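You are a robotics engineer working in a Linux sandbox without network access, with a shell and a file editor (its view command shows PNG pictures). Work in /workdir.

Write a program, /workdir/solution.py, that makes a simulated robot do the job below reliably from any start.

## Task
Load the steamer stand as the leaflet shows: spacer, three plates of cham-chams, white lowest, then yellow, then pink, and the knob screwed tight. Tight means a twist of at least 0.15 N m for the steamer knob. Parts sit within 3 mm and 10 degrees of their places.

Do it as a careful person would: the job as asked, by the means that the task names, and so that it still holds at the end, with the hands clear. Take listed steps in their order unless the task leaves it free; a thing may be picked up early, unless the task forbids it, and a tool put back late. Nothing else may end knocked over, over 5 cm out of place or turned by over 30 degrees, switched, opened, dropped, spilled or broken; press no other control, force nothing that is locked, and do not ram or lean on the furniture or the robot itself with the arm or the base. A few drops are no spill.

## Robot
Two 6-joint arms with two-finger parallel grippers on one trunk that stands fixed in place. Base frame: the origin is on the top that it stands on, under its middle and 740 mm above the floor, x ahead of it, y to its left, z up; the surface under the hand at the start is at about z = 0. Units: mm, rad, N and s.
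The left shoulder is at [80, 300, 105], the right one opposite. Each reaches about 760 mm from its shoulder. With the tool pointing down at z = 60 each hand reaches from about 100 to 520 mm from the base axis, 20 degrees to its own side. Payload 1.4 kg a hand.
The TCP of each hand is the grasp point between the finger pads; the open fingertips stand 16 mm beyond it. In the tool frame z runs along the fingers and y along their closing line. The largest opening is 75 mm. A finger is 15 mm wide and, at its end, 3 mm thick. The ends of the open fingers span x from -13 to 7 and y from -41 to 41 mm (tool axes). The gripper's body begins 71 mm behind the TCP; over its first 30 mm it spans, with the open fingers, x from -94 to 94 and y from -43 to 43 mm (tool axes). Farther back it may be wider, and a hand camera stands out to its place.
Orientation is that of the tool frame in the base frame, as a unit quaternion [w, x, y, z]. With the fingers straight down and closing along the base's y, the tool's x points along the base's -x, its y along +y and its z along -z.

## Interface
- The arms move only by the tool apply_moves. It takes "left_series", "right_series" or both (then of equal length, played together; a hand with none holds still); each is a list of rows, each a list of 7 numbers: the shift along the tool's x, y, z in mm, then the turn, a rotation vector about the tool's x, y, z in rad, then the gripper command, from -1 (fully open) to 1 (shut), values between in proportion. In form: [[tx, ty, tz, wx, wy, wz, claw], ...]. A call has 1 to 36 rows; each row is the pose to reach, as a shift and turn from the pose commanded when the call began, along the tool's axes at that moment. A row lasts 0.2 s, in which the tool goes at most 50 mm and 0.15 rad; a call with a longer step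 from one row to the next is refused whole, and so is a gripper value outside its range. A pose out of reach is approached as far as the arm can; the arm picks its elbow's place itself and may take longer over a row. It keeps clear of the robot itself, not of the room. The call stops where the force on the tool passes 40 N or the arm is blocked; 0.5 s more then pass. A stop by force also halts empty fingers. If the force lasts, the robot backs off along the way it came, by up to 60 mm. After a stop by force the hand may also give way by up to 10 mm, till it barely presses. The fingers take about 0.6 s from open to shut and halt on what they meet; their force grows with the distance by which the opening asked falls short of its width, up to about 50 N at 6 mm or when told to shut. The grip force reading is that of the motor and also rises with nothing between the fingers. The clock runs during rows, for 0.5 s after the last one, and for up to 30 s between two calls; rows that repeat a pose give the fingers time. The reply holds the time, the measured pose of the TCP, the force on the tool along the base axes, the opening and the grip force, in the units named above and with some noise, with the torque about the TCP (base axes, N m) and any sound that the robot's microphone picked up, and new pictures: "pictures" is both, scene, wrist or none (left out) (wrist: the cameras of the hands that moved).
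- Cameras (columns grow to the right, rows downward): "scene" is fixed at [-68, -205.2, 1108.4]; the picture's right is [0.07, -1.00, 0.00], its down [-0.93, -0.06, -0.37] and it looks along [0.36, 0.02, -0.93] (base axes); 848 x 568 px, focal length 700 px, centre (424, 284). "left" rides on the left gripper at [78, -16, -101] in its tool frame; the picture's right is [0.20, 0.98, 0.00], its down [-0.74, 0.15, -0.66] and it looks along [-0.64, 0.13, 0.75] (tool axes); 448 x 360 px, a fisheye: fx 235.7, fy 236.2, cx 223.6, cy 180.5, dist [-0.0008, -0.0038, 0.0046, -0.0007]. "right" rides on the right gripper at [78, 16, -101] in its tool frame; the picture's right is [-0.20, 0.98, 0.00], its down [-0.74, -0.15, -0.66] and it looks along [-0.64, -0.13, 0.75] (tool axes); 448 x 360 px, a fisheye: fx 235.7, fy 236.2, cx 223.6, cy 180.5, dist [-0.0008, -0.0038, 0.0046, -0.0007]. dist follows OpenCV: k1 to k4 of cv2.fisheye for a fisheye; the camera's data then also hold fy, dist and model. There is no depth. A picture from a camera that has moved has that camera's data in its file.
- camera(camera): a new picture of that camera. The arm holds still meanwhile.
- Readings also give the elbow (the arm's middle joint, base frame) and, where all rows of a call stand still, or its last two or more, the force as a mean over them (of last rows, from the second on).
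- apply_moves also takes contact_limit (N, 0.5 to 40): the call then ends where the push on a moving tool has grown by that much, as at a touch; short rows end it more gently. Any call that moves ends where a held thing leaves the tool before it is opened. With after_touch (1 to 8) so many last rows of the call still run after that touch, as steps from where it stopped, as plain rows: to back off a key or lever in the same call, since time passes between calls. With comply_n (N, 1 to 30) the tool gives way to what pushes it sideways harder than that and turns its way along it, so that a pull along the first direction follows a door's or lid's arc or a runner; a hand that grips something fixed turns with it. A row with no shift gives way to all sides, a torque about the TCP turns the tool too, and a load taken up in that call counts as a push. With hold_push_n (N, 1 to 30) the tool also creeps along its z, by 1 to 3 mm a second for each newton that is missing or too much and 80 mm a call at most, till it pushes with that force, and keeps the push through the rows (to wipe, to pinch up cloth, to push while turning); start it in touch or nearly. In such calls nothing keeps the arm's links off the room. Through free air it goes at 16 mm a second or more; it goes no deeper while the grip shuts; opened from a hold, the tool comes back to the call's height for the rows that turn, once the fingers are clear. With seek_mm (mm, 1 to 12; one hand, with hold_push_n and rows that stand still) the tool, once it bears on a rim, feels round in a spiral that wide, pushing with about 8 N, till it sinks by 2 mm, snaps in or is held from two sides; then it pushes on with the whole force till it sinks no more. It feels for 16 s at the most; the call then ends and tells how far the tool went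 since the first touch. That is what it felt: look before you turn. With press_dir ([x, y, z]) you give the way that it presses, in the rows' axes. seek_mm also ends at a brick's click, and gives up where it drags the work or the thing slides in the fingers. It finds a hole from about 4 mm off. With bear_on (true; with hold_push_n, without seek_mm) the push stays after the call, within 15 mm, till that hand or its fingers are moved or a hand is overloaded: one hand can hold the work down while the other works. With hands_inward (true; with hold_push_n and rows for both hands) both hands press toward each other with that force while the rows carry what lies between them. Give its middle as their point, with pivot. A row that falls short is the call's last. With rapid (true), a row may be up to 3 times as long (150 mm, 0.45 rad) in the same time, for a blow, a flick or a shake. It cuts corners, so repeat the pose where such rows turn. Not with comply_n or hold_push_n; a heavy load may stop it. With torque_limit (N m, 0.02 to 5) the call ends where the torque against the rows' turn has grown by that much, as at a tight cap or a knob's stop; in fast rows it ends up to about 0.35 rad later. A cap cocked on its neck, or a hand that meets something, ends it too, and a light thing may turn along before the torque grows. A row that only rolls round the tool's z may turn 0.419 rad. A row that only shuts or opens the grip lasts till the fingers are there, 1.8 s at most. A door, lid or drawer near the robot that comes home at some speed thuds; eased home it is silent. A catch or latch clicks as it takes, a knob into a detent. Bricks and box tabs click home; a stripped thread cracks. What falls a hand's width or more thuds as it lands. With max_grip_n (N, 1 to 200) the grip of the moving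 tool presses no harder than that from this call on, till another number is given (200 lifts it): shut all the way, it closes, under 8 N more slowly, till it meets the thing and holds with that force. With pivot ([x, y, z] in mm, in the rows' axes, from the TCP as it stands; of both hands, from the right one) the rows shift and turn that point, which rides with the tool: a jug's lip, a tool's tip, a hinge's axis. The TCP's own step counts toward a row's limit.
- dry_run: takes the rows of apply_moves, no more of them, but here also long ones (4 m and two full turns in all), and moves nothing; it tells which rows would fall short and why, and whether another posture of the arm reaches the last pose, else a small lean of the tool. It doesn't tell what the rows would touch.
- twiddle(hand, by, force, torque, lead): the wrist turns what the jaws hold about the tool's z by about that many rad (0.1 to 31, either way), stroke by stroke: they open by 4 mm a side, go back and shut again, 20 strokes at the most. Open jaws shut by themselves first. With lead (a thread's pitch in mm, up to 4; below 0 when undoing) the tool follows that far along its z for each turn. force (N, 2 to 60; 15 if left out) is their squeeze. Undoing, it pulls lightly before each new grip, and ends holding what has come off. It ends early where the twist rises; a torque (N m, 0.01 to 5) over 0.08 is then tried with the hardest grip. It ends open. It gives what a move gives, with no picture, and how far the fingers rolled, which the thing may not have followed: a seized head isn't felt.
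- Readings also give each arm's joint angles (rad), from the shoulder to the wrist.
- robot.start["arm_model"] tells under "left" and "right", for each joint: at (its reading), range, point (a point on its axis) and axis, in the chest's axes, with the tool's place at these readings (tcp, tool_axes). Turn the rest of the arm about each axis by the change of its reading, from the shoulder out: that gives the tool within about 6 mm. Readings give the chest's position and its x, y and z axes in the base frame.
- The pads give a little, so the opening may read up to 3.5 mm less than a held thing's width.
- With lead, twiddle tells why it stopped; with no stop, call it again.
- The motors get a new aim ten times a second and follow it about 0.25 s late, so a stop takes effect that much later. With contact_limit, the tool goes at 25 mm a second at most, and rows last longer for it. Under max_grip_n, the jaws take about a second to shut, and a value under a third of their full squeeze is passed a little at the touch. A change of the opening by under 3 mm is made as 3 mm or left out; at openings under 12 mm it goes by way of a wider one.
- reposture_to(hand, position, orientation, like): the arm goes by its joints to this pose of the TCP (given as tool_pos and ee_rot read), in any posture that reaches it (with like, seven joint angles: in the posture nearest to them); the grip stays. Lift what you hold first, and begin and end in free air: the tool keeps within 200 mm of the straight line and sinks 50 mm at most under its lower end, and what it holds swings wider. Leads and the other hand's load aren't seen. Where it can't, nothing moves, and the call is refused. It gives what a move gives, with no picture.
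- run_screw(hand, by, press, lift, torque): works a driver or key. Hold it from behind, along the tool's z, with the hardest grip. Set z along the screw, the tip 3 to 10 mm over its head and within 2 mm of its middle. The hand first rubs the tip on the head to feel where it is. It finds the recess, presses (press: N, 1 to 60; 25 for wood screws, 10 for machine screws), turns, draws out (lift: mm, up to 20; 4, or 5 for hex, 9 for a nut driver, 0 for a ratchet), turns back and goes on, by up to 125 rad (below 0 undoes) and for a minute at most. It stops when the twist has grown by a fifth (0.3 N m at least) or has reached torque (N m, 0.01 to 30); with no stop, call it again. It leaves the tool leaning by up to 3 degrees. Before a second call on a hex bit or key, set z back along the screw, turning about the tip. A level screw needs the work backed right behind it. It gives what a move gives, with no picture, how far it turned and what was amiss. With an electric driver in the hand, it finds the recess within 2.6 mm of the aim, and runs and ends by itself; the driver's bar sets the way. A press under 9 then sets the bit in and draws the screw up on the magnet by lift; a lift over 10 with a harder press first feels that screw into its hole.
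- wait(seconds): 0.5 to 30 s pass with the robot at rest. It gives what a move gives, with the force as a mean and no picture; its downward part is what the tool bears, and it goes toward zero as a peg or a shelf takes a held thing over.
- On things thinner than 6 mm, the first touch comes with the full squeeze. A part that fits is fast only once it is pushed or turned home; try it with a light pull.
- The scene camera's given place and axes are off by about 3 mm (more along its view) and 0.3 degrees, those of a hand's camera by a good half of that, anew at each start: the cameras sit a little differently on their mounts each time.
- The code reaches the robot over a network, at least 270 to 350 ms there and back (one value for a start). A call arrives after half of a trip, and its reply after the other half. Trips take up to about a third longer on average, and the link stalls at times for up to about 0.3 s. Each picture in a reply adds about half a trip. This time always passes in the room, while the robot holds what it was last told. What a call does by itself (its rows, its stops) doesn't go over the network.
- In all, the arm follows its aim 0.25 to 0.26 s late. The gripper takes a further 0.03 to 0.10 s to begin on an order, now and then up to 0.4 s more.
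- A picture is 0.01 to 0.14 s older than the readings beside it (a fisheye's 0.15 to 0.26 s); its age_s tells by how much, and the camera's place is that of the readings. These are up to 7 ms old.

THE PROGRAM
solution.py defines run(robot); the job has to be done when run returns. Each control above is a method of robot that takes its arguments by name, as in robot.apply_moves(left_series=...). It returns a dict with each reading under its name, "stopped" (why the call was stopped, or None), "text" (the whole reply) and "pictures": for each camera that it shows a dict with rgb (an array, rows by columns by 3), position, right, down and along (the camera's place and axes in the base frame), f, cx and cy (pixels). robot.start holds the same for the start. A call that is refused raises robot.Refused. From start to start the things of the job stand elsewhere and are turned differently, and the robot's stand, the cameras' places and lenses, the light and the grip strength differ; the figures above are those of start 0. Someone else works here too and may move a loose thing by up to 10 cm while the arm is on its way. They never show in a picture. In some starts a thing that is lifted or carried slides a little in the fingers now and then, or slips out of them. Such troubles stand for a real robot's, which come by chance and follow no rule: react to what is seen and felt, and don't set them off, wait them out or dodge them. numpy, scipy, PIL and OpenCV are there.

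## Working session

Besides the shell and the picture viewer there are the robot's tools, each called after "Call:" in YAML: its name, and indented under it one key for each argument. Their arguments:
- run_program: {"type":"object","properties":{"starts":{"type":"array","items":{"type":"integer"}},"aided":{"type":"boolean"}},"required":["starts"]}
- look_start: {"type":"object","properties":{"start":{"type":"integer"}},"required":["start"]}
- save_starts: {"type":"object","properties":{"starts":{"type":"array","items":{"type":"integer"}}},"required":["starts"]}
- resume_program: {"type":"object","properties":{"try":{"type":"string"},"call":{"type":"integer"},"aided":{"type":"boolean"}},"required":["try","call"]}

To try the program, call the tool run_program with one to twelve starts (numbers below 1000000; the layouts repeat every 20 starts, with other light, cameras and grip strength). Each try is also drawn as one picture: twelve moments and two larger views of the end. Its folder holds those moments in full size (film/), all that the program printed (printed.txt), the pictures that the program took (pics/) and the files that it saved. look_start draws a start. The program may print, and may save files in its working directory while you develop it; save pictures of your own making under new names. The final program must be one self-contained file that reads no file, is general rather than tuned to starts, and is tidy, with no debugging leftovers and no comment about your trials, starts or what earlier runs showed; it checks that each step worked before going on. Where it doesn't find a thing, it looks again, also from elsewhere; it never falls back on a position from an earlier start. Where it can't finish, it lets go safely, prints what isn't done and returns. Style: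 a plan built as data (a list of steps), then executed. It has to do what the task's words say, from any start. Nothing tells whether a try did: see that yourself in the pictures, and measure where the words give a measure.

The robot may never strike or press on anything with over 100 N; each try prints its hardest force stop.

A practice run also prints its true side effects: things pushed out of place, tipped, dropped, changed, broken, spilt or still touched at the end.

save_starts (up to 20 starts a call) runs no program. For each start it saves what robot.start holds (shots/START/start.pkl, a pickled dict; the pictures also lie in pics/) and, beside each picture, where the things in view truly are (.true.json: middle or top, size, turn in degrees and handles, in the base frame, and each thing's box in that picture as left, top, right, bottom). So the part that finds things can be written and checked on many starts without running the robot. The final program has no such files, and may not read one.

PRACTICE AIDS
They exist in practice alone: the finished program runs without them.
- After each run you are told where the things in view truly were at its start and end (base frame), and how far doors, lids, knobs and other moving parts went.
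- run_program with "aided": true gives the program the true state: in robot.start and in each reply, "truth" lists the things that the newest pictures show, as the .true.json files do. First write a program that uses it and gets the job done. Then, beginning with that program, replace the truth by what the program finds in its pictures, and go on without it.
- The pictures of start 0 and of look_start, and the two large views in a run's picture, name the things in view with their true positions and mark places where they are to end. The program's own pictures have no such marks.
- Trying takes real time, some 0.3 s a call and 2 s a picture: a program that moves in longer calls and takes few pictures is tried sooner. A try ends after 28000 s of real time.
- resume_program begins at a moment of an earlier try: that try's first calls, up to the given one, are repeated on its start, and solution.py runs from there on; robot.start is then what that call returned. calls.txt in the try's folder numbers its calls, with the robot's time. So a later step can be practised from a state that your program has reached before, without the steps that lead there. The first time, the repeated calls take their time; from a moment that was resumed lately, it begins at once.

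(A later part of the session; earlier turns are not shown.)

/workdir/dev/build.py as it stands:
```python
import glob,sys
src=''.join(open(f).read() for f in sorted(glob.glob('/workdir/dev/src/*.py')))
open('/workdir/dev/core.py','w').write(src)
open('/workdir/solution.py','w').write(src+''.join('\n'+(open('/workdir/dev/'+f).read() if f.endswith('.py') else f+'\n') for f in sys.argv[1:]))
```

Call:
run_program:
  starts: [100,101,102]

```text
start 100: the program ran to its end; ended at 1668 s after 701 calls; force stops 0; side effects: none; picture: runs/048_start100/film.png
truly, at the start (base frame, mm): steamer stand middle [359.0, -126.0, 84.0], turned 109.0 degrees; steamer plate middle [178.0, 81.0, 20.0], turned -114.0 degrees; white cham-cham middle [430.0, -227.0, 10.0], turned -18.0 degrees; white cham-cham middle [471.0, -519.0, 12.0], turned -85.0 degrees; white cham-cham middle [387.0, -356.0, 22.0], turned -42.0 degrees; white cham-cham middle [265.0, -413.0, 22.0], turned 170.0 degrees; steamer plate middle [247.0, 295.0, 20.0], turned -93.0 degrees; yellow cham-cham middle [258.0, -559.0, 10.0], turned 130.0 degrees; yellow cham-cham middle [225.0, -256.0, 12.0], turned 163.0 degrees; yellow cham-cham middle [208.0, -396.0, 10.0], turned -74.0 degrees; yellow cham-cham middle [199.0, -187.0, 10.0], turned 54.0 degrees; steamer plate middle [552.0, 55.0, 20.0], turned -84.0 degrees; pink cham-cham middle [151.0, -296.0, 10.0], turned -28.0 degrees; pink cham-cham middle [287.0, -279.0, 22.0], turned -88.0 degrees; pink cham-cham middle [367.0, -512.0, 16.0], turned -68.0 degrees; pink cham-cham middle [508.0, -376.0, 10.0], turned -75.0 degrees
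truly, at the end (base frame, mm): steamer stand middle [353.0, -117.0, 84.0], turned 18.0 degrees; steamer plate middle [354.0, -117.0, 95.0], turned -164.0 degrees; white cham-cham middle [368.0, -161.0, 48.0], turned -73.0 degrees; white cham-cham middle [339.0, -72.0, 49.0], turned -72.0 degrees; white cham-cham middle [398.0, -103.0, 49.0], turned 17.0 degrees; white cham-cham middle [309.0, -129.0, 47.0], turned 17.0 degrees; steamer plate middle [354.0, -117.0, 135.0], turned -162.0 degrees; yellow cham-cham middle [341.0, -74.0, 89.0], turned 106.0 degrees; yellow cham-cham middle [310.0, -129.0, 87.0], turned 15.0 degrees; yellow cham-cham middle [367.0, -162.0, 88.0], turned -74.0 degrees; yellow cham-cham middle [398.0, -105.0, 89.0], turned 16.0 degrees; steamer plate middle [353.0, -117.0, 55.0], turned -163.0 degrees; pink cham-cham middle [397.0, -103.0, 129.0], turned 17.0 degrees; pink cham-cham middle [338.0, -73.0, 128.0], turned 108.0 degrees; pink cham-cham middle [310.0, -130.0, 128.0], turned -162.0 degrees; pink cham-cham middle [368.0, -161.0, 128.0], turned -72.0 degrees
lay the pink cham-chams in it: the right hand was held up
Done.

start 101: the program ran to its end; ended at 1686 s after 698 calls; force stops 0; side effects: none; picture: runs/048_start101/film.png
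truly, at the start (base frame, mm): steamer stand middle [356.0, 259.0, 84.0], turned -91.0 degrees; spacer sleeve middle [145.0, 312.0, 12.0], turned 127.0 degrees; steamer plate middle [208.0, 446.0, 20.0], turned -67.0 degrees; white cham-cham middle [238.0, 241.0, 10.0], turned -85.0 degrees; white cham-cham middle [382.0, 163.0, 10.0], turned -168.0 degrees; white cham-cham middle [181.0, 198.0, 10.0], turned -115.0 degrees; white cham-cham middle [497.0, 52.0, 15.0], turned 155.0 degrees; steamer plate middle [318.0, 695.0, 20.0], turned 71.0 degrees; yellow cham-cham middle [166.0, 104.0, 10.0], turned -2.0 degrees; yellow cham-cham middle [506.0, -40.0, 10.0], turned 137.0 degrees; yellow cham-cham middle [208.0, -120.0, 10.0], turned -88.0 degrees; yellow cham-cham middle [259.0, 23.0, 22.0], turned 12.0 degrees; steamer plate middle [553.0, 455.0, 20.0], turned -41.0 degrees; pink cham-cham middle [188.0, 45.0, 10.0], turned 149.0 degrees; pink cham-cham middle [410.0, -55.0, 22.0], turned -48.0 degrees; pink cham-cham middle [414.0, 22.0, 22.0], turned -89.0 degrees
truly, at the end (base frame, mm): steamer stand middle [359.0, 265.0, 84.0], turned -122.0 degrees; steamer plate middle [358.0, 265.0, 135.0], turned 147.0 degrees; white cham-cham middle [334.0, 227.0, 50.0], turned 58.0 degrees; white cham-cham middle [320.0, 290.0, 48.0], turned -33.0 degrees; steamer plate middle [358.0, 265.0, 95.0], turned -33.0 degrees; yellow cham-cham middle [333.0, 227.0, 89.0], turned 57.0 degrees; yellow cham-cham middle [319.0, 290.0, 88.0], turned -33.0 degrees; steamer plate middle [359.0, 265.0, 55.0], turned -122.0 degrees; pink cham-cham middle [397.0, 241.0, 128.0], turned 147.0 degrees; pink cham-cham middle [334.0, 227.0, 129.0], turned -123.0 degrees; pink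 cham-cham middle [319.0, 291.0, 128.0], turned -33.0 degrees; pink cham-cham middle [383.0, 305.0, 127.0], turned -123.0 degrees; steamer knob middle [359.0, 265.0, 171.0], turned 139.0 degrees; pot lid middle [208.0, -265.0, 10.0], turned 90.0 degrees; tin cover middle [403.0, -275.0, 18.0], turned -90.0 degrees; garnish tin middle [373.0, -520.0, 30.0], turned -90.0 degrees
put the spacer on the stand: the spacer is not where it was
Done.

start 102: the program ran to its end; ended at 7997 s after 4793 calls; force stops 0; side effects: none; picture: runs/048_start102/film.png
truly, at the start (base frame, mm): steamer stand middle [343.0, 70.0, 84.0], turned -91.0 degrees; spacer sleeve middle [238.0, 18.0, 12.0], turned 56.0 degrees; steamer plate middle [338.0, 289.0, 20.0], turned -13.0 degrees; white cham-cham middle [498.0, -177.0, 10.0], turned 104.0 degrees; white cham-cham middle [145.0, -31.0, 10.0], turned 27.0 degrees; white cham-cham middle [206.0, -100.0, 10.0], turned 76.0 degrees; white cham-cham middle [294.0, -27.0, 10.0], turned -176.0 degrees; steamer plate middle [418.0, 510.0, 20.0], turned -156.0 degrees; yellow cham-cham middle [506.0, -270.0, 10.0], turned -170.0 degrees; yellow cham-cham middle [289.0, -231.0, 22.0], turned 16.0 degrees; yellow cham-cham middle [169.0, 144.0, 10.0], turned 18.0 degrees; yellow cham-cham middle [346.0, -82.0, 22.0], turned 49.0 degrees; steamer plate middle [577.0, 246.0, 20.0], turned -81.0 degrees; pink cham-cham middle [442.0, -210.0, 22.0], turned -106.0 degrees; pink cham-cham middle [211.0, -296.0, 10.0], turned 17.0 degrees; pink cham-cham middle [380.0, -205.0, 22.0], turned -151.0 degrees
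truly, at the end (base frame, mm): steamer stand middle [344.0, 71.0, 84.0], turned -92.0 degrees; steamer plate middle [344.0, 71.0, 55.0], turned -7.0 degrees; white cham-cham middle [208.0, -181.0, 12.0], turned -165.0 degrees; white cham-cham middle [297.0, 77.0, 48.0], turned 173.0 degrees; white cham-cham middle [338.0, 25.0, 49.0], turned 83.0 degrees; white cham-cham middle [349.0, 116.0, 48.0], turned 83.0 degrees; steamer plate middle [418.0, 510.0, 20.0], turned -156.0 degrees; yellow cham-cham middle [506.0, -270.0, 10.0], turned -170.0 degrees; yellow cham-cham middle [289.0, -231.0, 22.0], turned 16.0 degrees; yellow cham-cham middle [169.0, 144.0, 10.0], turned 18.0 degrees; yellow cham-cham middle [295.0, -136.0, 22.0], turned 48.0 degrees; steamer plate middle [577.0, 246.0, 20.0], turned -81.0 degrees; pink cham-cham middle [442.0, -210.0, 22.0], turned -106.0 degrees; pink cham-cham middle [211.0, -296.0, 10.0], turned 17.0 degrees; pink cham-cham middle [380.0, -205.0, 22.0], turned -151.0 degrees; pink cham-cham middle [463.0, -41.0, 10.0], turned -149.0 degrees
lay the white cham-chams in it: the white cham-cham lies otherwise than thought
lay the white cham-chams in it: no move was found
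lay the white cham-chams in it: no move was found
lay the white cham-chams in it: no move was found
lay the white cham-chams in it: no move was found
lay the white cham-chams in it: no move was found
lay the white cham-chams in it: no move was found
lay the white cham-chams in it: no move was found
lay the white cham-chams in it: no move was found
lay the white cham-chams in it: no move was found
lay the white cham-chams in it: no move was found
lay the white cham-chams in it: no move was found
lay the white cham-chams in it: no move was found
lay the white cham-chams in it: no move was found
lay the white cham-chams in it: no move was found
lay the white cham-chams in it: no move was found
lay the white cham-chams in it: no move was found
lay the white cham-chams in it: no move was found
lay the white cham-chams in it: no move was found
lay the white cham-chams in it: no move was found
lay the white cham-chams in it: no move was found
lay the white cham-chams in it: no move was found
lay the white cham-chams in it: no move was found
lay the white cham-chams in it: no move was found
lay the white cham-chams in it: no move was found
Giving up (too many setbacks). Not done: lay the white cham-chams in it; put plate 2 on the stand; lay the yellow cham-chams in it; put plate 3 on the stand; lay the pink cham-chams in it; set the knob on the stud; screw the knob tight; take the hands away
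```

```bash
cd /workdir/dev; cat src/h_choose.py; ls ../runs/048_start102; ls ../runs/048_start102/pics | wc -l; du -sh ../runs; df -h /workdir | tail -1
```

```text
# ---------------------------------------------------------------- choosing what to move, and how

Grasps = namedtuple("Grasps", "poses costs width opening")
Move = namedtuple("Move", "cost arm thing grasp width opening goal relay")

RISE, LOOKING, PEEPING, LETTING_GO = 45.0, 60.0, 44.0, 8.0
ON_THE_ROD, OVER_THE_ROD = 150.0, 188.0
KNOB_GRIP, KNOB_OPENING = 27.0, 46.0
FINGERTIPS = grid((-7.5, 7.5), (-1, 1), [16])


def round_grasps(height, width):
    """Tool poses in the frame of an upright round part."""
    heading, tilt = grid(rad(np.arange(0, 360, 7.5)), rad([-45, -35, -30, -25, -18, -12, 0, 12, 22, 30, 35, 40, 45, 50])).T
    return Grasps(pose(height * UP, hand_axes(heading, tilt)), 3 * np.abs(tilt - rad(33)), width, width + 16)


def sweet_grasps(skews, width, opening, depth, cost):
    """Tool poses in the frame of a cham-cham, with the closing line `skews` degrees off square to its length.
    The fingertips reach `depth` past its middle."""
    half, skew, tilt, bank = rad(grid((0, 180), skews, np.arange(-32, 41, 8), [0] if any(skews) else [-16, -8, 0, 8, 16])).T
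    on_pad = np.c_[np.clip(2 * tilt, -1, 1) * (7 - depth), 0 * tilt, 16 - depth * (1 - np.abs(bank))]
    axes = hand_axes(half + skew, tilt, bank)
    return Grasps(pose(-(axes @ on_pad[..., None])[..., 0], axes), cost + 2.5 * tilt**2 + 20 * bank**2, width, opening)


GRASPS = {"spacer": round_grasps(21, 18), "plate": round_grasps(33, 18), "knob": round_grasps(29, 32),
          "sweet": sweet_grasps([0], 24, 34, 4.5, 0)}
BY_THE_ENDS = sweet_grasps([90], 46, 56, 4.5, 2)
MAKESHIFTS = [sweet_grasps([0], 24, 34, 1.5, 12), sweet_grasps([90], 46, 56, 1.5, 14),
              sweet_grasps([-20, 20], 28, 40, 4.5, 15), sweet_grasps([-35, 35], 33, 44, 4.5, 20),
              sweet_grasps([-55, -45, 45, 55], 39, 48, 4.5, 24)]


def backed_off(T, by):
    """T lifted by so much, along the flats of the fingers."""
    closing = T[..., :3, 1]
    return shifted(T, by * unit(UP - closing * closing[..., 2:]))


def landing(T, width, level):
    """T lifted a little, and so far that the fingertips stay above the level as they let go."""
    lowest = carry(T, FINGERTIPS * (1, (width + LETTING_GO) / 2 + 3, 1))[..., 2].min(-1)
    return shifted(T, np.multiply.outer(np.maximum(level + 0.8 - lowest, 1.0), UP))


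def strain(arm, T):
    """What it costs that the joints come near their limits, at each pose and above it."""
    leeway = np.minimum(arm.leeway(arm.reach(T)), arm.leeway(arm.reach(shifted(T, RISE * UP))))
    return np.where(leeway > 0.015, 8 * np.maximum(0.2 - leeway, 0), np.inf)


def looking_width(arm, T):
    """How far the fingers open so that the camera sees between them."""
    return LOOKING if arm.clearance(arm.reach(T), LOOKING)[0] > 3 else PEEPING


def effort(arm, T, opening, skip=(), rise=RISE, opening_above=PEEPING):
    """What it costs to come down to each pose; infinite where that can't be done."""
    cost = strain(arm, T)
    for lift, width in ((0, opening), (6, opening), (rise / 2, opening), (rise, max(opening, opening_above))):
        alive = np.flatnonzero(np.isfinite(cost))
        free = arm.clearance(arm.reach(backed_off(T[alive], lift)), width, skip)
        cost[alive] += np.where(free > (2 if lift else 0.2), (lift > 0) * np.maximum(7 - free, 0)**2 / 14, np.inf)
    return cost


def swing(arm, T, most, opening, skip):
    """How far the hand can turn either way from T, about the upright through its middle."""
    turns = np.linspace(-most, most, 41)
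    q = arm.reach(pose(T[:3, 3], spin(2, turns) @ T[:3, :3]))
    free = (arm.leeway(q) > 0.03) & (arm.clearance(q, opening, skip) > 1)
    runs = ndimage.label(free)[0]
    return turns[runs == runs[20]][[0, -1]] if free[20] else np.zeros(2)


def cheapest(offers):
    """Of tuples that begin with their cost, the rest of the best feasible one."""
    return min((offer for offer in offers if np.isfinite(offer[0])), key=lambda offer: offer[0], default=[0])[1:]


class Planner:
    """Weighs the ways to get one of some things to one of some goals, directly or by a stop on the table."""

    SPOTS = grid(np.arange(130, 521, 26), np.arange(-520, 700, 26), [0])
    SAMPLE = np.unique(np.geomspace(1, 600, 48).astype(int)) - 1

    def __init__(self, room, scout):
        self.room, self.scout = room, scout

    def into_pockets(self, arm, goals):
        """For each goal and grasp of a cham-cham, the cost of setting it down there."""
        grasps, level = GRASPS["sweet"], self.room.top.at[2] + PLATE_TOP
        T = landing(goals[:, None] @ grasps.poses, grasps.width, level).reshape(-1, 4, 4)
        return effort(arm, T, grasps.width + LETTING_GO).reshape(len(goals), -1)

    def onto_rod(self, arm, goals, kind):
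        """The same for a part that goes on the rod. It should go far down, and be free to turn."""
        grasps = GRASPS[kind]
        T = (goals[:, None] @ grasps.poses).reshape(-1, 4, 4)
        cost = effort(arm, T, grasps.width + LETTING_GO, (), OVER_THE_ROD - ON_THE_ROD, grasps.width + LETTING_GO)
        for turn in rad([-45, -30, 30, 45]) * (0.3 if kind == "plate" else 1):
            cost += np.minimum(strain(arm, pose(T[:, :3, 3], spin(2, turn) @ T[:, :3, :3]) - pose(20 * UP) + pose()), 4) / 2
        for depth in np.arange(20, ON_THE_ROD - self.room.next_seat, 20):
            alive = np.flatnonzero(np.isfinite(cost))
            q = arm.reach(shifted(T[alive], -depth * UP))
            cost[alive] += 0.8 * (arm.clearance(q, grasps.width + LETTING_GO, self.room.stacked("plate")) < 2)
        return cost.reshape(len(goals), -1)

    def strokes(self, knob):
        """The arm and grasp that turn the knob best, and how far they can turn either way."""
        offers = []
        for arm in self.scout.arms:
            for heading, tilt in grid(rad(np.arange(-60, 61, 30)), rad([22, 30, 38, 46])):
                grasp = pose(KNOB_GRIP * UP, hand_axes(bearing(arm, knob.at) + heading, tilt))
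                low, high = swing(arm, shifted(grasp, knob.at), rad(55), KNOB_OPENING, [knob])
                ends = upright(knob.at, np.array([low, 0, high])) @ grasp
                cost = np.minimum(strain(arm, ends), (9, 9, np.inf)).sum() + 2 * (tilt + low - high) + abs(heading) + 0.3 * arm.parked
                offers += [(cost, arm, grasp, low, high)] * bool(high - low > 0.7)
        if not (best := cheapest(offers)):
            raise Stuck("neither hand can turn the knob")
        return best

    def picks(self, arm, thing, grasps):
        if thing.mark and self.room.top and self.shaded(thing):
            return np.full(len(grasps.poses), np.inf)
        return grasps.costs + effort(arm, thing.T @ grasps.poses, grasps.opening, [thing]) + 0.5 * arm.parked

    def shaded(self, thing):
        """Whether the thing lies where a plate on the stand overhangs it."""
        return not thing.plate and gap(thing.parts()[0], self.room.one("stand").at).min() < PLATE_RIM + 3

    def cut_off(self, thing):
        """Whether the thing would be hard to take once the plates are on the stand."""
        self.room.things.append(Thing("stack", self.room.one("stand").T))
        least = min(self.picks(arm, thing, GRASPS[thing.kind]).min() for arm in self.scout.arms)
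        self.room.things.pop()
        return self.shaded(thing) or least > 3 + min(self.picks(arm, thing, GRASPS[thing.kind]).min() for arm in self.scout.arms)

    def best(self, things, goals, onward):
        """The next move. `onward` gives, for each arm, the cost of each goal and grasp."""
        grasps, moves = GRASPS[things[0].kind], []
        for thing in things:
            for arm, costs in onward.items():
                if not (thing.askew or thing.roll) and np.isfinite(costs).any():
                    total = costs + self.picks(arm, thing, grasps)
                    goal, k = np.unravel_index(total.argmin(), total.shape)
                    moves.append(Move(total.min(), arm, thing, grasps.poses[k], *grasps[2:], goals[goal], False))
        least = min(costs.min() for costs in onward.values())
        if min((move.cost for move in moves), default=np.inf) > least + 5:
            later = [(costs.min(0)[k] + grasps.costs[k], arm, k) for arm, costs in onward.items()
                     for k in np.argsort(costs.min(0) + grasps.costs)[:5]]
            moves += [move._replace(cost=move.cost + 3) for thing in things if (move := self.relay(thing, later))]
        return min((move for move in moves if np.isfinite(move.cost)), key=lambda move: move.cost, default=None)

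    def free_spots(self, thing):
        """Poses in which the thing could lie in the open, on the board or among the parts."""
        room, size = self.room, 24 if thing.kind == "sweet" else CYLINDERS[thing.kind][0][0]
        spots, off = self.SPOTS.copy(), room.off_board(self.SPOTS)
        free = (np.abs(off) > size + 12) & (gap(spots, room.one("stand").at) > size + 125)
        free &= np.min([gap(spots, foot) for foot in FOOT.values()], 0) > size + 120
        free &= (off < 0) | (gap(spots[:, None], room.found_at).min(1) < 110)
        for other in room.things:
            if other is not thing and other.kind != "board":
                free &= other.distance(spots + other.at[2] * UP + 4 * UP) > size + 22
        ring = spots[:, None] + np.vstack([np.zeros(3), circle(size + 25, 0, 12)[0]])
        free &= ((room.heights[room.cells(ring)] == 0) & (room.to_cards[room.cells(ring)] > 30)
                 & (ring[..., 1] < room.left_wall - 30)).all(1)
        spots[:, 2] = BOARD_TOP * (off < 0) + SWEET_HALVES[2] * (thing.kind == "sweet")
        return upright(spots[free, None], rad(np.arange(0, 360, 15))).reshape(-1, 4, 4)

    def relay(self, thing, later=None):
        """A move to a free spot, where one of the `later` grasps (cost, arm, index) is easy. A roll is undone."""
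        spots, usual = self.free_spots(thing), GRASPS[thing.kind]
        if later is None:
            later = [(0, arm, k) for arm in self.scout.arms for k in np.argsort(usual.costs)[:2]]
        later = [entry for entry in later if np.isfinite(entry[0])]
        if not later or not len(spots):
            return None
        second = np.array([cost + strain(arm, spots @ usual.poses[k]) for cost, arm, k in later])
        ways = [(usual, 0.0, 8 * bool(thing.roll))]
        if thing.kind == "sweet":
            ways += [(BY_THE_ENDS, 0.85 * thing.roll, 0)] + [(grasps, 0.0, 0) for grasps in MAKESHIFTS]
        moves = []
        for grasps, roll, penalty in ways:
            for arm in self.scout.arms:
                if any(move.cost < grasps.costs.min() + penalty for move in moves):
                    continue
                after = pose((0, 0, 0), spin(0, -roll)) @ grasps.poses
                lean = np.arccos(-after[:, 2, 2])
                picks = self.picks(arm, thing, grasps) + penalty + np.where(lean < rad(52), 2.5 * lean**2 * bool(roll), np.inf)
                for k in [k for k in np.argsort(picks)[:5] if np.isfinite(picks[k])]:
                    order = np.argsort(second.min(0) + strain(arm, spots @ after[k]) + gap(spots[:, :3, 3], thing.at) / 300)
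                    near = order[self.SAMPLE[self.SAMPLE < len(order)]]
                    T = landing(spots[near] @ after[k], grasps.width, spots[near, 2, 3] // BOARD_TOP * BOARD_TOP)
                    cost = picks[k] + effort(arm, T, grasps.width + LETTING_GO, [thing]) + gap(T[:, :3, 3], thing.at) / 300
                    for way, (onward, taker, g) in enumerate(later):
                        if (served := (second[:, near].argmin(0) == way) & np.isfinite(cost)).any():
                            cost[served] += onward + effort(taker, spots[near[served]] @ usual.poses[g], usual.opening, [thing])
                    goal = spots[near[cost.argmin()]] @ pose((0, 0, 0), spin(0, -roll))
                    moves.append(Move(cost.min(), arm, thing, grasps.poses[k], *grasps[2:], goal, True))
        return min((move for move in moves if np.isfinite(move.cost)), key=lambda move: move.cost, default=None)

    def tow(self, plate):
        """An arm, a pose with its shut fingers in a pocket, and a shift that brings the plate nearer to it."""
        offers, others = [], [thing for thing in self.room.things if thing is not plate]
        for arm in self.scout.arms:
            toward = bearing(arm, plate.at)
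            pocket, heading, tilt = grid(yaw_of(plate.T) + QUARTER * np.arange(4), rad([-15, 0, 15]), rad([30, 36, 42, 48])).T
            axes = hand_axes(toward + heading, tilt)
            T = pose(plate.at + 56 * flat(pocket) + POCKET_FLOOR * UP - axes @ (FINGERTIPS[-1] * (1, 0, 1)), axes)
            cost = effort(arm, T, 1, [plate]) + 9 * np.abs(wrap(pocket - toward + math.pi))
            for turn, length in grid(rad(np.arange(-45, 46, 15)), (70, 100, 130)):
                shift = -length * flat(toward + turn)
                way = plate.at + np.linspace(0.2, 1, 5)[:, None] * shift + 5 * UP
                if min(thing.distance(way).min() for thing in others) > PLATE_RIM + 3:
                    total = cost + effort(arm, shifted(T, shift), 1, [plate]) + gap(way[-1], FOOT[arm.side]) / 20
                    offers.append((total.min(), arm, T[total.argmin()], shift))
        return cheapest(offers)

    def stand_aside(self, thing):
        """An arm, a pose with its fingertips at the stud, and a shift that takes the stand away from the thing."""
        room, stand, offers = self.room, self.room.one("stand"), []
        away = math.atan2(*(stand.at - thing.at)[1::-1])
        for turn, length in grid(rad(np.arange(-75, 76, 15)), (25, 45)):
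            shift = length * flat(away + turn)
            rim = stand.at + shift + circle(BASE_RIM + 4, 0, 24)[0]
            near = [other.distance(stand.at + shift + 8 * UP) for other in room.loose() if other is not thing]
            if min(near + [room.off_board(rim).min() + BASE_RIM]) < BASE_RIM + 4 or room.heights[room.cells(rim)].any():
                continue
            crowding = sum(np.maximum(PLATE_RIM + 35 - np.array(near), 0)) / 8 - gap(stand.at + shift, thing.at) / 4
            for arm in self.scout.arms:
                heading, tilt = grid(rad(np.arange(-60, 61, 30)), rad([15, 25, 35])).T
                axes = hand_axes(bearing(arm, stand.at) + heading, tilt)
                T = pose(stand.at + (STUD_TOP - 2) * UP - 11 * axes[:, :, 2], axes)
                cost = crowding + effort(arm, T, PEEPING, [stand]) + strain(arm, shifted(T, shift)) + np.abs(heading)
                offers.append((cost.min(), arm, T[cost.argmin()], shift))
        return cheapest(offers)

    def rid(self, arm):
        """A move that puts down what the arm holds."""
        thing, grasp, spots = arm.held, inverse(arm.hold), self.free_spots(arm.held)
        spots = spots[np.argsort(strain(arm, spots @ grasp) + gap(spots[:, :3, 3], arm.T[:3, 3]) / 300)[:200]]
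        T = landing(spots @ grasp, arm.opening, spots[:, 2, 3] // BOARD_TOP * BOARD_TOP)
        cost = effort(arm, T, arm.opening + LETTING_GO) + np.arange(len(T)) / 200
        if not np.isfinite(cost).any():
            raise Stuck(f"there is nowhere to put the {thing} down")
        return Move(cost.min(), arm, thing, grasp, arm.opening, None, spots[cost.argmin()], True)
calls.txt
film
film.png
pics
printed.txt
solution.py
1258
5.8G	../runs
/dev/vda        252G  7.4G   74G  10% /
```

View /workdir/runs/048_start102/film.png

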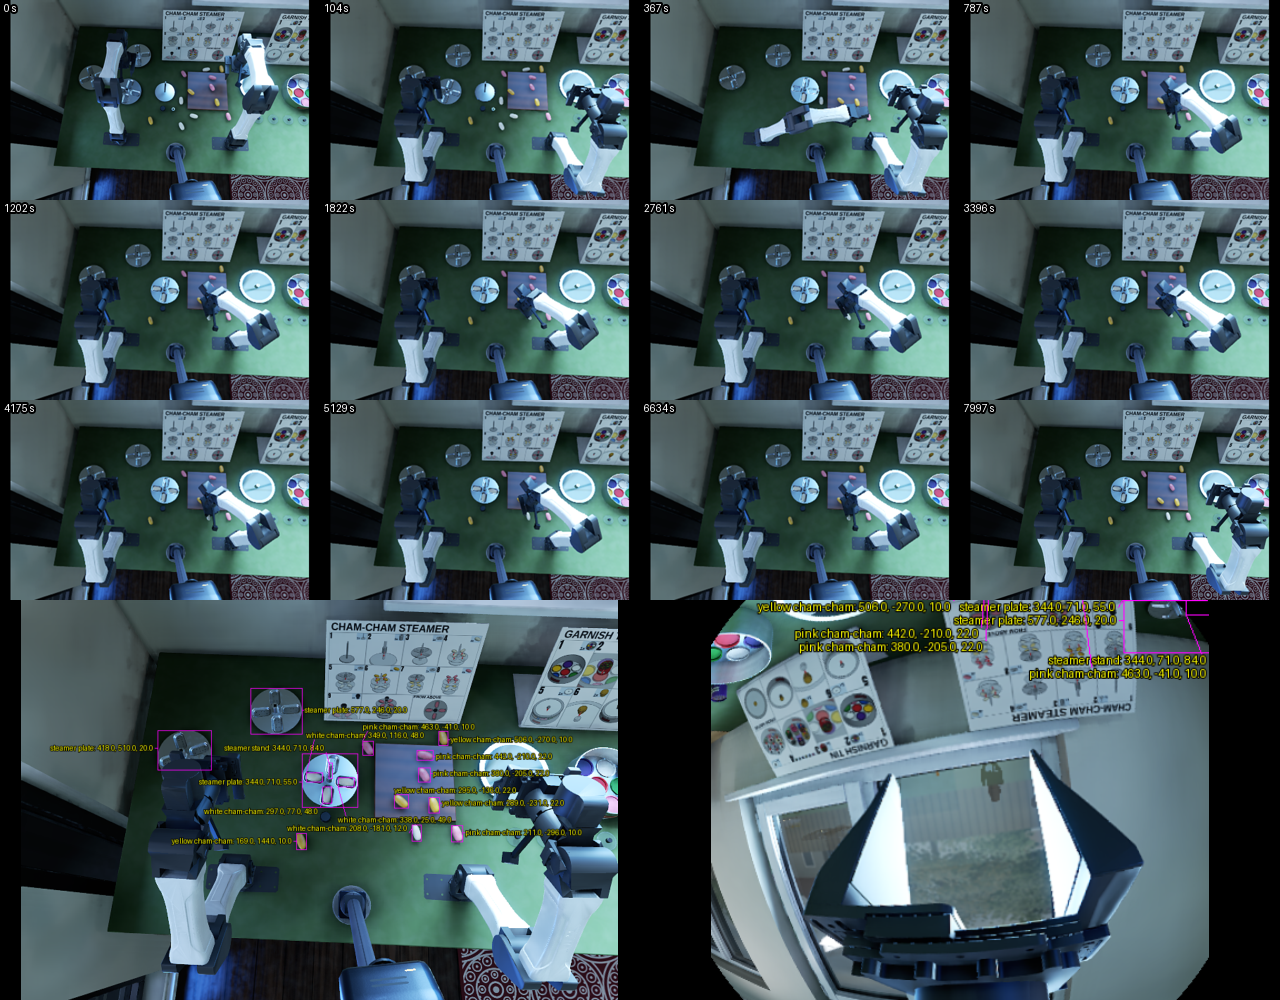

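```bash
cd /workdir/dev; python3 build.py dbg.py d1.py "STOP=5; ATTEMPTS=3"; cat src/f_find.py src/g_survey.py
```

```text
# ---------------------------------------------------------------- finding things and keeping track of them

COLOURS = ("white", "yellow", "pink")
WANTED = {("stand", None): 1, ("plate", None): 3, ("spacer", None): 1, ("knob", None): 1} | {
    ("sweet", colour): 4 for colour in COLOURS}
DISCS = {"plate": (PLATE_RIM, PLATE_TOP), "stand": BASE_FACE}


def disc(radius):
    n = int(radius)
    return (np.hypot(*np.mgrid[-n:n + 1, -n:n + 1]) <= radius).astype("uint8")


class TopView:
    """A picture redrawn on a level at some height."""

    CELL = 3.0

    def __init__(self, view, height):
        steps = np.arange(-450, 451, self.CELL)
        self.view, self.spots = view, grid(steps, steps, [height]).reshape(len(steps), -1, 3) + view.at * (1, 1, 0)
        self.uv, seen = view.overhead(self.spots, 28)
        self.seen = seen.astype("float32")

    def mean(self, image, inner, outer):
        """Round each spot, the image's mean between two radii, and the share of that ring which shows."""
        ring = disc(outer / self.CELL).astype("float32")
        ring *= np.hypot(*(np.indices(ring.shape) - len(ring) // 2)) >= inner / self.CELL
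        total, shown = (cv2.filter2D(layer, -1, ring / ring.sum(), borderType=cv2.BORDER_CONSTANT)
                        for layer in (self.view.pick(image, self.uv) * self.seen, self.seen))
        return total / np.maximum(shown, 1e-3), shown

    def blobs(self, image, inner, ring, shown, least):
        """Spots round which the image is higher within `inner` than on the ring, the plainest first."""
        (within, shown_within), (around, shown_around) = self.mean(image, 0, inner), self.mean(image, *ring)
        score = (within - around) * (shown_within > shown) * (shown_around > 0.7 * shown)
        peaks = (score > least) & (score == ndimage.maximum_filter(score, int(2 * ring[0] / self.CELL)))
        return self.spots[peaks][np.argsort(-score[peaks])]


def likely_spots(view, kind):
    """Where the picture may show a thing of that kind."""
    if kind in DISCS:
        radius = DISCS[kind][0]
        return TopView(view, 9).blobs(1 - view.table, radius - 7, (radius + 8, radius + 18), 0.55, 0.55)[:4]
    if kind == "sweet":
        return TopView(view, 14).blobs(view.logs[..., 0], 9, (26, 34), 0.8, 0.2)[:20]
    return TopView(view, 14).blobs(1 - view.table, 7, (30, 38), 0.8, 0.35)[:10]


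def fit_lying(view, thing, doubt):
    """A resting cham-cham, tried in each way that it can lie; the picture votes on them."""
    if thing.plate:
        return fit_on_plate(view, thing.T, loose(doubt, 2, 0.2, 0.3), thing.plate.T)
    if thing.askew:
        return fit_sweet(view, thing.T, loose(doubt, 2, 0.3, 0.3))
    T, fits = thing.T, {}
    for k in np.argsort(-thing.votes, kind="stable")[:1 if thing.votes.max() - np.sort(thing.votes)[-2] > 40 else 4]:
        middle = view.on_level(view.project(T[:3, 3]), thing.bed + ROLL_HEIGHTS[k])
        guess = pose(middle, spin(2, yaw_of(T)) @ spin(0, ROLLS[k]))
        if fit := fit_sweet(view, guess, loose(2, 1, 0.02, 0.2) if fits else loose(doubt, 1, 0.02, 0.3)):
            fits[k], T = fit, fit.T
    if not fits:
        return None
    best = max(fits.values(), key=lambda fit: fit.score)
    if best.score > 28 and thing.votes.max() - np.sort(thing.votes)[-2] <= 40:
        thing.votes += [max(fits[k].score - best.score, -20) if k in fits else -20 for k in range(len(ROLLS))]
    best.T = upright(best.at, yaw_of(best.T))
    return best


class Eyes:
    """Keeps the room up to date with what the hands' cameras show."""

    def __init__(self, room):
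        self.room, self.calibration = room, Calibration(room.arms)
        self.practice = dict.fromkeys(room.arms, 0)
        self.sought, self.hunches, self.gone, self.anywhere = list(DISCS), [], [], False

    def doubt(self, arm):
        """How far from its known place a thing may show in this arm's pictures."""
        return 7 + 40 / (1 + self.practice[arm])**1.5

    def missing(self):
        return [wanted for wanted, count in WANTED.items()
                if len(self.room.all(*wanted)) < count and wanted[0] in self.sought]

    def forget(self, thing):
        """It will be sought again, first round where it was."""
        if thing in self.room.things:
            self.room.things.remove(thing)
            self.gone.append(thing)

    def look(self, arm):
        view = arm.look()
        self.follow(view, self.room.things)
        self.discover(view)
        if self.anywhere and any(kind == "sweet" for kind, _ in self.missing()):
            self.discover_on_plates(view)
        self.push_wall(view)
        return view

    def refresh(self, view):
        self.calibration.solve()
        view.update()
        self.room.update()

    def sightings_of(self, mark):
        return [sighting for sighting in self.calibration.sightings if sighting.mark is mark]

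    def follow(self, view, things):
        """Measure anew those of the things that the picture should show, and forget any that has gone."""
        top = self.room.top
        for thing in [t for t in things if t is top or (t.mark and not (top and t.kind == "stand"))]:
            far, large = norm(view.at - thing.at), thing.kind in DISCS
            known = len(self.sightings_of(thing.mark))
            if far > (300 if thing is top else 460 if large else 380 if known < 6 else 230):
                continue
            points = thing.parts()[0]
            clear = view.without([t for t in self.room.things if t is not thing], points.mean(0))
            uv, shown = clear.overhead(points, 18)
            if shown.mean() < (0.4 if large else 0.7):
                continue
            if fit := self.measure(clear, thing, self.doubt(view.arm) + (15 if large else 4) * (known == 1)):
                self.record(view, thing, fit)
            elif thing.mark and far < 330 and shown.mean() > 0.85 and not (self.anywhere and thing.kind == "stand"):
                if view.pick(view.table, uv.mean(0) + 0.7 * (uv - uv.mean(0))).mean() > (0.3 if large else 0.9):
                    self.forget(thing)
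        self.refresh(view)
        if top in view.seen:
            self.follow_in_pockets(view)

    def follow_in_pockets(self, view):
        """Measure the cham-chams in the top plate against that plate."""
        room, frame = self.room, view.place(self.room.top) @ inverse(self.room.top.seat)
        for thing in [thing for thing in room.stacked("sweet") if thing.at[2] > room.top.at[2]]:
            guess, clear = frame @ thing.seat, view.without([t for t in room.things if t is not thing], thing.at)
            if norm(view.at - thing.at) < 280 and clear.overhead(carry(guess, CLOUDS["sweet"]), 30)[1].mean() > 0.7:
                if fit := fit_on_plate(clear, guess, loose(4, 0.4, 0.03, 0.2), view.place(room.top)):
                    thing.seats.append(inverse(frame) @ fit.T)
                    x, y, turn = np.median([[*seat[:2, 3], wrap(yaw_of(seat) - yaw_of(thing.seat))] for seat in thing.seats[-5:]], 0)
                    room.stack(thing, upright((x, y, thing.seat[2, 3]), yaw_of(thing.seat) + turn))

    @staticmethod
    def measure(view, thing, doubt):
        if thing.kind == "sweet":
            return fit_lying(view, thing, doubt)
        stray = loose(doubt, doubt, doubt / 400 + 0.02 * thing.stacked) if thing.kind in DISCS else loose(doubt, 1, 0.02)
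        return FITS[thing.kind](view, thing.T, stray)

    def record(self, view, thing, fit):
        """Pass a sighting on to the calibration. Of a small thing only the direction counts."""
        owner, height, spread, T = thing, 0.0, fit.spread.copy(), fit.T
        far, sight = norm(fit.at - view.at), unit(fit.at - view.at)
        off = norm(np.cross(fit.at - thing.at, sight))
        moved = off > 4 + far / 80
        if thing.stacked:
            owner, height = self.room.one("stand"), thing.seat[2, 3]
            if abs(fit.at[2] - height) > 2 + self.doubt(view.arm) / 4:
                return
            turn = wrap(yaw_of(T) - yaw_of(thing.T), QUARTER)
            turn *= abs(turn) > 2 * math.sqrt(spread[5, 5])
            T, moved = T @ upright((0, 0, 0), yaw_of(thing.T) + turn - yaw_of(T)), off > 1 + far / 250 or abs(turn) > rad(1)
            spread = np.diag(np.r_[spread.diagonal()[:3] + (0.1, 0.1, 0.3), 1, 1, min(spread[5, 5], 1) + rad(0.3)**2])
        elif thing.kind not in DISCS:
            spread = np.diag([*[(0.4 + far / 300)**2] * 3, 9, 9, spread[5, 5] + (far / 5000)**2])
            spread[:3, :3] += 900 * np.outer(sight, sight)
        if moved and self.doubt(view.arm) < 10 and len(self.sightings_of(owner.mark)) > (not thing.stacked):
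            owner.mark = Landmark(T if thing.stacked else pose(fit.at, owner.T[:3, :3]), owner.mark.height, owner.mark.doubt)
        if thing.kind == "sweet" and not thing.plate:
            thing.hues.append(hue_of(view, T))
            thing.colour = colour_of(thing.hues)
        view.seen[thing] = inverse(view.T) @ T
        thing.plain_sights += fit.plain
        self.calibration.add(view, owner.mark, T, spread, height, math.pi if thing.kind == "sweet" else QUARTER)
        self.practice[view.arm] += thing.kind in DISCS

    def discover(self, view):
        """Look for what is missing. What isn't plain enough is kept as a hunch."""
        room, doubt = self.room, self.doubt(view.arm)
        for kind in sorted({kind for kind, _ in self.missing()}, key=("plate", "stand", "sweet", "spacer", "knob").index):
            large, clear = kind in DISCS, view.without(room.things)
            for spot in likely_spots(clear, kind):
                if norm(view.at - spot) > (520 if large else 440) or not self.may_lie_at(kind, spot):
                    continue
                bed = BOARD_TOP * (room.off_board(spot) < 0)
                middle = view.on_level(view.project(spot), bed + (9 if large else 10 if kind == "sweet" else 15))
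                guess = upright([*middle[:2], bed + 10 * (kind == "sweet")])
                fit = FITS[kind](view if large else clear, guess,
                                 loose(doubt, doubt, doubt / 400) if large else loose(7, 2, 0.03))
                if kind == "sweet" and not (fit and fit.plain):
                    leaning = fit_sweet(clear, guess, loose(7, 3, 0.3))
                    fit = leaning if leaning and leaning.met["outline"] >= 42 else fit
                if not fit or abs(fit.at[2] - guess[2, 3]) > doubt or not self.may_lie_at(kind, fit.at):
                    continue
                if fit.plain:
                    self.adopt(view, kind, fit, guess[2, 3])
                else:
                    self.hunches.append(Thing(kind, fit.T))

    def discover_on_plates(self, view):
        """A cham-cham that was dropped or badly laid may lie on a plate."""
        clear = view.without(self.room.all("sweet"))
        for plate in [thing for thing in view.seen if thing.kind == "plate" and norm(view.at - thing.at) < 300]:
            for spot in TopView(clear, plate.at[2] + 18).blobs(view.warm, 9, (20, 28), 0.7, 0.25)[:8]:
                if 15 < gap(spot, plate.at) < PLATE_RIM and all(t.distance(spot) > 4 for t in self.room.all("sweet")):
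                    fit = fit_on_plate(clear, upright(spot), loose(7, 3, 0.1), plate.T)
                    if fit and fit.share > 0.7:
                        self.adopt(view, "sweet", fit, fit.at[2], plate)

    def find_stack(self, views):
        """Seek the stand all round where it was. Plates that do not show on it count as lost."""
        room, stand = self.room, self.room.one("stand")
        for target in sorted(room.stacked("plate"), key=lambda plate: -plate.at[2]) + [stand]:
            for view, shift in ((view, shift) for view in views for shift in grid(*[(0, -50, 50, -100, 100)] * 2, [0])):
                fit = FITS[target.kind](view, shifted(target.T, shift), loose(27, 3, 0.02))
                if fit and fit.plain and abs(fit.at[2] - target.at[2]) < 8:
                    room.things = [t for t in room.things if not (t.stacked and t.at[2] > target.at[2] + 30)]
                    return room.move_stand(fit.T)

    def adopt(self, view, kind, fit, height, plate=None):
        thing = Thing(kind, fit.T, colour_of([hue_of(view, fit.T)]) if kind == "sweet" else None)
        if (kind, thing.colour) in self.missing():
            self.room.put(thing, upright([*fit.at[:2], height], yaw_of(fit.T)), plate)
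            self.room.things.append(thing)
            self.room.found_at += [fit.at] * (not plate)
            self.record(view, thing, fit)
            self.refresh(view)

    def may_lie_at(self, kind, point):
        """Whether the place is within reach and free of everything that is known."""
        room, point, size = self.room, point * (1, 1, 0), DISCS[kind][0] - 25 if kind in DISCS else 4
        return (min(gap(point, foot) for foot in FOOT.values()) < 780 and point[0] > 0
                and all(t.distance(point + 8 * UP) > size for t in room.things if t.kind != "board" and t.at[2] < 30)
                and (kind in DISCS or (room.to_cards[room.cells(point)] > 0 and room.heights[room.cells(point)] < 25
                                       and all(gap(point, stand.at) < 600 for stand in room.all("stand")))))

    def push_wall(self, view):
        """The wall on the left stands beyond the plates, and beyond all green that joins on to the known table."""
        edges = [self.room.left_wall] + [plate.at[1] + PLATE_RIM + 12 for plate in self.room.loose("plate")]
        if view.at[1] > self.room.left_wall - 400:
            top = TopView(view, 0)
            share, shown = top.mean(view.table, 0, 20)
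            bare, y = (share > 0.9) & (shown > 0.9), top.spots[..., 1]
            joined = ndimage.binary_propagation(bare & (y < self.room.left_wall - 40), mask=bare)
            edges += list(y[joined] + 18 - 1.5 * self.doubt(view.arm))
        self.room.left_wall = max(edges)

    def chart(self, views):
        """Map what isn't bare table: the board, the upright cards and the low clutter."""
        room, cell, x = self.room, Room.CELL, Room.SPOTS[..., 0]
        votes, bare = np.zeros((2, *x.shape))
        for view in views:
            view.update()
            uv, shown = view.without(room.things + self.gone).overhead(Room.SPOTS)
            votes, bare = votes + shown, bare + shown * view.pick(view.table, uv)
        covered = bare < 0.35 * votes
        room.things = [thing for thing in room.things if thing.kind != "board"]
        if (T := board_on(np.where(votes > 0, covered, 0.5))) is not None:
            room.things.append(Thing("board", T))
        covered &= (room.off_board(Room.SPOTS) > 10) & (Room.SPOTS[..., 1] < room.left_wall)
        cards = ndimage.binary_opening(covered & (x > Room.FAR), disc(20 / cell))
        room.to_cards = cell * (ndimage.distance_transform_edt(~cards) - ndimage.distance_transform_edt(cards))
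        if not cards.any():
            room.to_cards = Room.FAR - x
        clutter = np.zeros(x.shape, "uint8")
        low = ndimage.binary_opening(covered & (x > 110) & (x <= Room.FAR), disc(1)).astype("uint8")
        for contour in cv2.findContours(low, cv2.RETR_EXTERNAL, cv2.CHAIN_APPROX_SIMPLE)[0]:
            if cv2.contourArea(cv2.convexHull(contour)) * cell**2 > 5000:
                cv2.fillConvexPoly(clutter, cv2.convexHull(contour), 1)
        room.heights = clutter * np.minimum(8 + cell * ndimage.distance_transform_edt(clutter), Room.CLUTTER)


def board_on(covered):
    """The pose of the square board on a map of the table, if there is one."""
    covered, tries = blur(covered.astype("float32"), 1.0), []
    (inner, _), (outer, _) = (square(BOARD_HALF + d, 0, 15, 0.9) for d in (-4, 8))

    def score(T):
        within, around = (ndimage.map_coordinates(covered, np.moveaxis(
            (carry(T, ring) - Room.SPOTS[0, 0])[..., :2] / Room.CELL, -1, 0), order=1) for ring in (inner, outer))
        return (within - around).mean(-1)

    filled = ndimage.uniform_filter(covered, int(1.8 * BOARD_HALF / Room.CELL))[::2, ::2] > 0.8
    places = Room.SPOTS[::2, ::2][filled & (Room.SPOTS[::2, ::2, 0] < Room.FAR)]
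    if not len(places):
        return None
    tries = [upright(places, yaw) for yaw in QUARTER_TURNS[::8]]
    best = max((T[score(T).argmax()] for T in tries), key=score)
    x, y, yaw = grid(np.arange(-6, 7), np.arange(-6, 7), rad(np.arange(-3, 3.1, 0.5))).T
    near = upright(best[:3, 3] + np.c_[x, y, 0 * x], yaw_of(best) + yaw)
    return near[score(near).argmax()] if score(near).max() > 0.5 else None


# ---------------------------------------------------------------- looking round

def bearing(arm, point):
    return math.atan2(point[1] - FOOT[arm.side][1], point[0] - FOOT[arm.side][0])


def vantages(arm, point, distances, skip=()):
    """Clear poses that show `point` past the fingertips: also their joints, lines of sight and how good they are."""
    heading, tilt, distance = grid(rad(np.arange(-105, 106, 15)), rad(np.arange(-10, 51, 10)), distances).T
    axes, eye = hand_axes(heading + bearing(arm, point), tilt), arm.eye[:3, 3]
    sight = axes @ unit(80 * UP - eye)
    T = pose(point - sight * distance[:, None] - axes @ eye, axes)
    q = arm.reach(T)
    line = point - (sight * distance[:, None])[:, None] * np.linspace(0.2, 0.9, 24)[:, None]
    past = np.min([t.distance(line).min(1) for t in arm.room.things if t not in (*skip, arm.held)] + [0 * distance + 25], 0)
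    good = (arm.leeway(q) > 0.02) & (arm.travel_clearance(q) > TRAVEL_GAP + 4) & (sight[:, 2] < -0.45) & (past > 8)
    worth = past / 25 - distance / 500 - 3 * np.maximum(sight[:, 2] + 0.7, 0)
    return T[good], q[good], sight[good], worth[good]


def lookouts(arm):
    """Clear poses all over the arm's side of the table, and their joints."""
    swing, out, heading, tilt, height = grid(rad(np.arange(-100, 101, 20)), (190, 270, 350, 420),
                                             rad([-90, -45, 0, 45, 90]), rad([8, 20, 32]), (150, 205)).T
    T = pose(FOOT[arm.side] * (1, 1, 0) + out[:, None] * flat(swing) + np.outer(height, UP),
             hand_axes(swing + heading, tilt))
    q = arm.reach(T)
    good = (arm.leeway(q) > 0.02) & (arm.travel_clearance(q) > TRAVEL_GAP + 5)
    return T[good], q[good]


def coverage(arm, T, spots):
    """How well the camera shows each spot on the table, from 0 to 1, with the tool at T."""
    rays = carry(inverse(T), spots) - arm.eye[:3, 3]
    distance, height = norm(rays, axis=-1), (T @ arm.eye)[..., 2, 3:]
    ahead, aside = np.arctan2(-rays[..., 0], rays[..., 2]), np.abs(rays[..., 1]) / distance
    return np.clip((480 - distance) / 120, 0, 1) * (ahead > 0.03) * (ahead < 0.66) * (aside < 0.66) * (
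        height > 0.55 * distance)


class Scout:
    """Takes the hands' cameras to where there is something to see."""

    SPOTS = grid(np.arange(50, 640, 25), np.arange(-750, 900, 25), [0])

    def __init__(self, room, eyes):
        self.room, self.eyes, self.tried, self.views = room, eyes, [], []

    @property
    def arms(self):
        """The arms that have been calibrated; both while neither is."""
        return [arm for arm in self.room.arms if self.eyes.practice[arm] >= 2] or self.room.arms

    def use(self, arm):
        for other in self.room.arms:
            if other is not arm:
                other.park()

    def look_from(self, arm, T):
        self.use(arm)
        arm.travel(T)
        return self.eyes.look(arm)

    def sweep(self, arms, interest, done, laps):
        """Look from one place after another, each the best for the spots not yet seen, until done()."""
        visited, views = [], []
        for _ in range(laps):
            unseen = interest * (np.min([gap(self.SPOTS, FOOT[arm.side]) for arm in arms], 0) < 720)
            while not done():
                if closer := self.follow_hunch(arms):
                    views += closer
                    continue
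                offers = []
                for arm in arms:
                    T, q = lookouts(arm)
                    gain = coverage(arm, T, self.SPOTS) @ (unseen * (self.SPOTS[:, 1] < self.room.left_wall + 300))
                    for earlier in visited:
                        gain *= norm(difference(T, earlier) * (1, 1, 1, 100, 100, 100), axis=1) > 75
                    worth = gain * (gain > 5) / (900 + norm((q - arm.q) * JOINT_REACH, axis=1) + 1200 * arm.parked)
                    offers += [(worth.max(), arm, T[worth.argmax()])] if worth.any() else []
                if not offers:
                    break
                _, arm, T = max(offers, key=lambda offer: offer[0])
                visited.append(T)
                try:
                    views.append(self.look_from(arm, T))
                    unseen = unseen * (1 - coverage(arm, T, self.SPOTS))
                except Setback:
                    continue
        return views

    def follow_hunch(self, arms):
        """Take a closer look at something that may be a missing thing."""
        while self.eyes.hunches:
            hunch = self.eyes.hunches.pop(0)
            if (any(kind == hunch.kind for kind, _ in self.eyes.missing()) and self.eyes.may_lie_at(hunch.kind, hunch.at)
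                    and all(gap(hunch.at, at) > 40 for at in self.tried)):
                self.tried.append(hunch.at)
                for arm in sorted(arms, key=lambda arm: gap(hunch.at, FOOT[arm.side]) + 200 * arm.parked):
                    if views := self.tour(arm, hunch.at * (1, 1, 0) + 12 * UP, 1):
                        return views
        return []

    def tour(self, arm, point, count, skip=(), distances=(200, 250, 300, 360), liking=None, until=None):
        """Look at a point from as many directions, as different as the arm can make them."""
        T, q, sight, worth = vantages(arm, point, distances, skip)
        worth, novelty, views = worth + (liking(sight) if liking else 0), np.full(len(T), 9.0), []
        for _ in range(min(count, len(T))):
            k = (worth + novelty - norm((q - arm.q) * JOINT_REACH, axis=1) / 3000).argmax()
            novelty = np.minimum(novelty, norm(sight - sight[k], axis=1) + 0.15 * norm(q - q[k], axis=1))
            try:
                views.append(self.look_from(arm, T[k]))
            except Setback:
                worth[k] = -99
            if until and views and until(views[-1]):
                break
        return views

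    def find_discs(self):
        """Find the stand and the plates from high up."""
        self.views += self.sweep(self.room.arms, self.interest(), lambda: not self.eyes.missing(), 3)
        self.require_all()
        self.room.heights = np.minimum(self.room.heights, Room.CLUTTER)

    def calibrate(self):
        """Let each arm look at the nearest of them from all sides."""
        for arm in self.room.arms:
            self.find_discs()
            near = sorted(self.room.things, key=lambda thing: gap(thing.at, FOOT[arm.side]))
            for thing, count in zip(near, (2, 2) if gap(near[1].at, FOOT[arm.side]) < 600 else (3,)):
                self.views += self.tour(arm, thing.at, count, [thing])

    def find_small_things(self):
        """Look over the table round the stand, map it, and find everything else in those pictures."""
        self.find_discs()
        eyes, stand = self.eyes, self.room.one("stand")
        near = (gap(self.SPOTS, stand.at) < 500) & (self.SPOTS[:, 1] < stand.at[1] + 250)
        self.views += self.sweep(self.arms, 1.0 * near, lambda: False, 1)
        self.find_discs()
        views, eyes.sought = [view for view in self.views if view.arm in self.arms], list(FITS)
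        eyes.chart(views)
        for view in views[::-1]:
            view.update()
            eyes.discover(view)
        for view in views:
            view.update()
            eyes.follow(view, [thing for thing in self.room.loose() if thing.kind != "plate" and thing not in view.seen])
        eyes.chart(views)
        self.search()

    def interest(self):
        """How much each spot is worth a look: most round where something was last seen."""
        last = [gap(self.SPOTS, thing.at) < 150 for thing in self.eyes.gone[-2:]]
        return 0.3 + 3.0 * np.any(last, 0) if last else np.ones(len(self.SPOTS))

    def search(self):
        """Find whatever is missing. One sighting is not trusted alone."""
        for _ in range(8):
            self.tried = []
            if self.eyes.missing():
                self.sweep(self.arms, self.interest(), lambda: not self.eyes.missing(), 3)
            doubtful = [thing for thing in self.room.loose() if thing.plain_sights < 2 and thing.kind not in DISCS]
            if not [thing for thing in doubtful if not self.confirm(thing)]:
                break
        self.require_all()

    def confirm(self, thing):
        """Look closely at a thing, and forget it unless it shows plainly."""
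        views = []
        for arm in sorted(self.arms, key=lambda arm: gap(thing.at, FOOT[arm.side]) + 150 * arm.parked):
            if thing.plain_sights < 2 and thing in self.room.things and len(views) < 3:
                views += self.tour(arm, thing.at, 3, [thing], (170, 210, 260, 320),
                                   until=lambda view: thing.plain_sights >= 2 or thing not in self.room.things)
        if thing.plain_sights < 2 and sum(thing in view.seen for view in views) < 2:
            self.eyes.forget(thing)
        thing.plain_sights = 2
        return thing in self.room.things

    def require_all(self):
        if missing := self.eyes.missing():
            raise Stuck("cannot find the " + ", ".join(str(Thing(kind, None, colour)) for kind, colour in missing))

    def make_sure_of_roll(self, thing):
        """Look at a cham-cham from the sides, from where its likeliest two rolls differ most in width."""
        def liking(sight):
            across = unit(np.cross(sight, thing.T[:3, 0])) @ thing.T[:3, :3]
            first, second = ((across @ spin(0, roll) @ CLOUDS["sweet"].T).max(1) for roll in ROLLS[np.argsort(-thing.votes)[:2]])
            return 0.6 * np.abs(first - second) - 1.5 * (sight @ thing.T[:3, 0])**2

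        roll = thing.roll
        for turn in range(3):
            if thing.askew or thing.roll_is_sure or thing not in self.room.things:
                break
            arms = sorted(self.arms, key=lambda arm: gap(thing.at, FOOT[arm.side]) + 150 * arm.parked)
            self.tour(arms[turn // 2 % len(arms)], thing.at, 1, [thing], (160, 200, 250), liking)
        return thing.roll != roll or thing.askew or thing not in self.room.things
```

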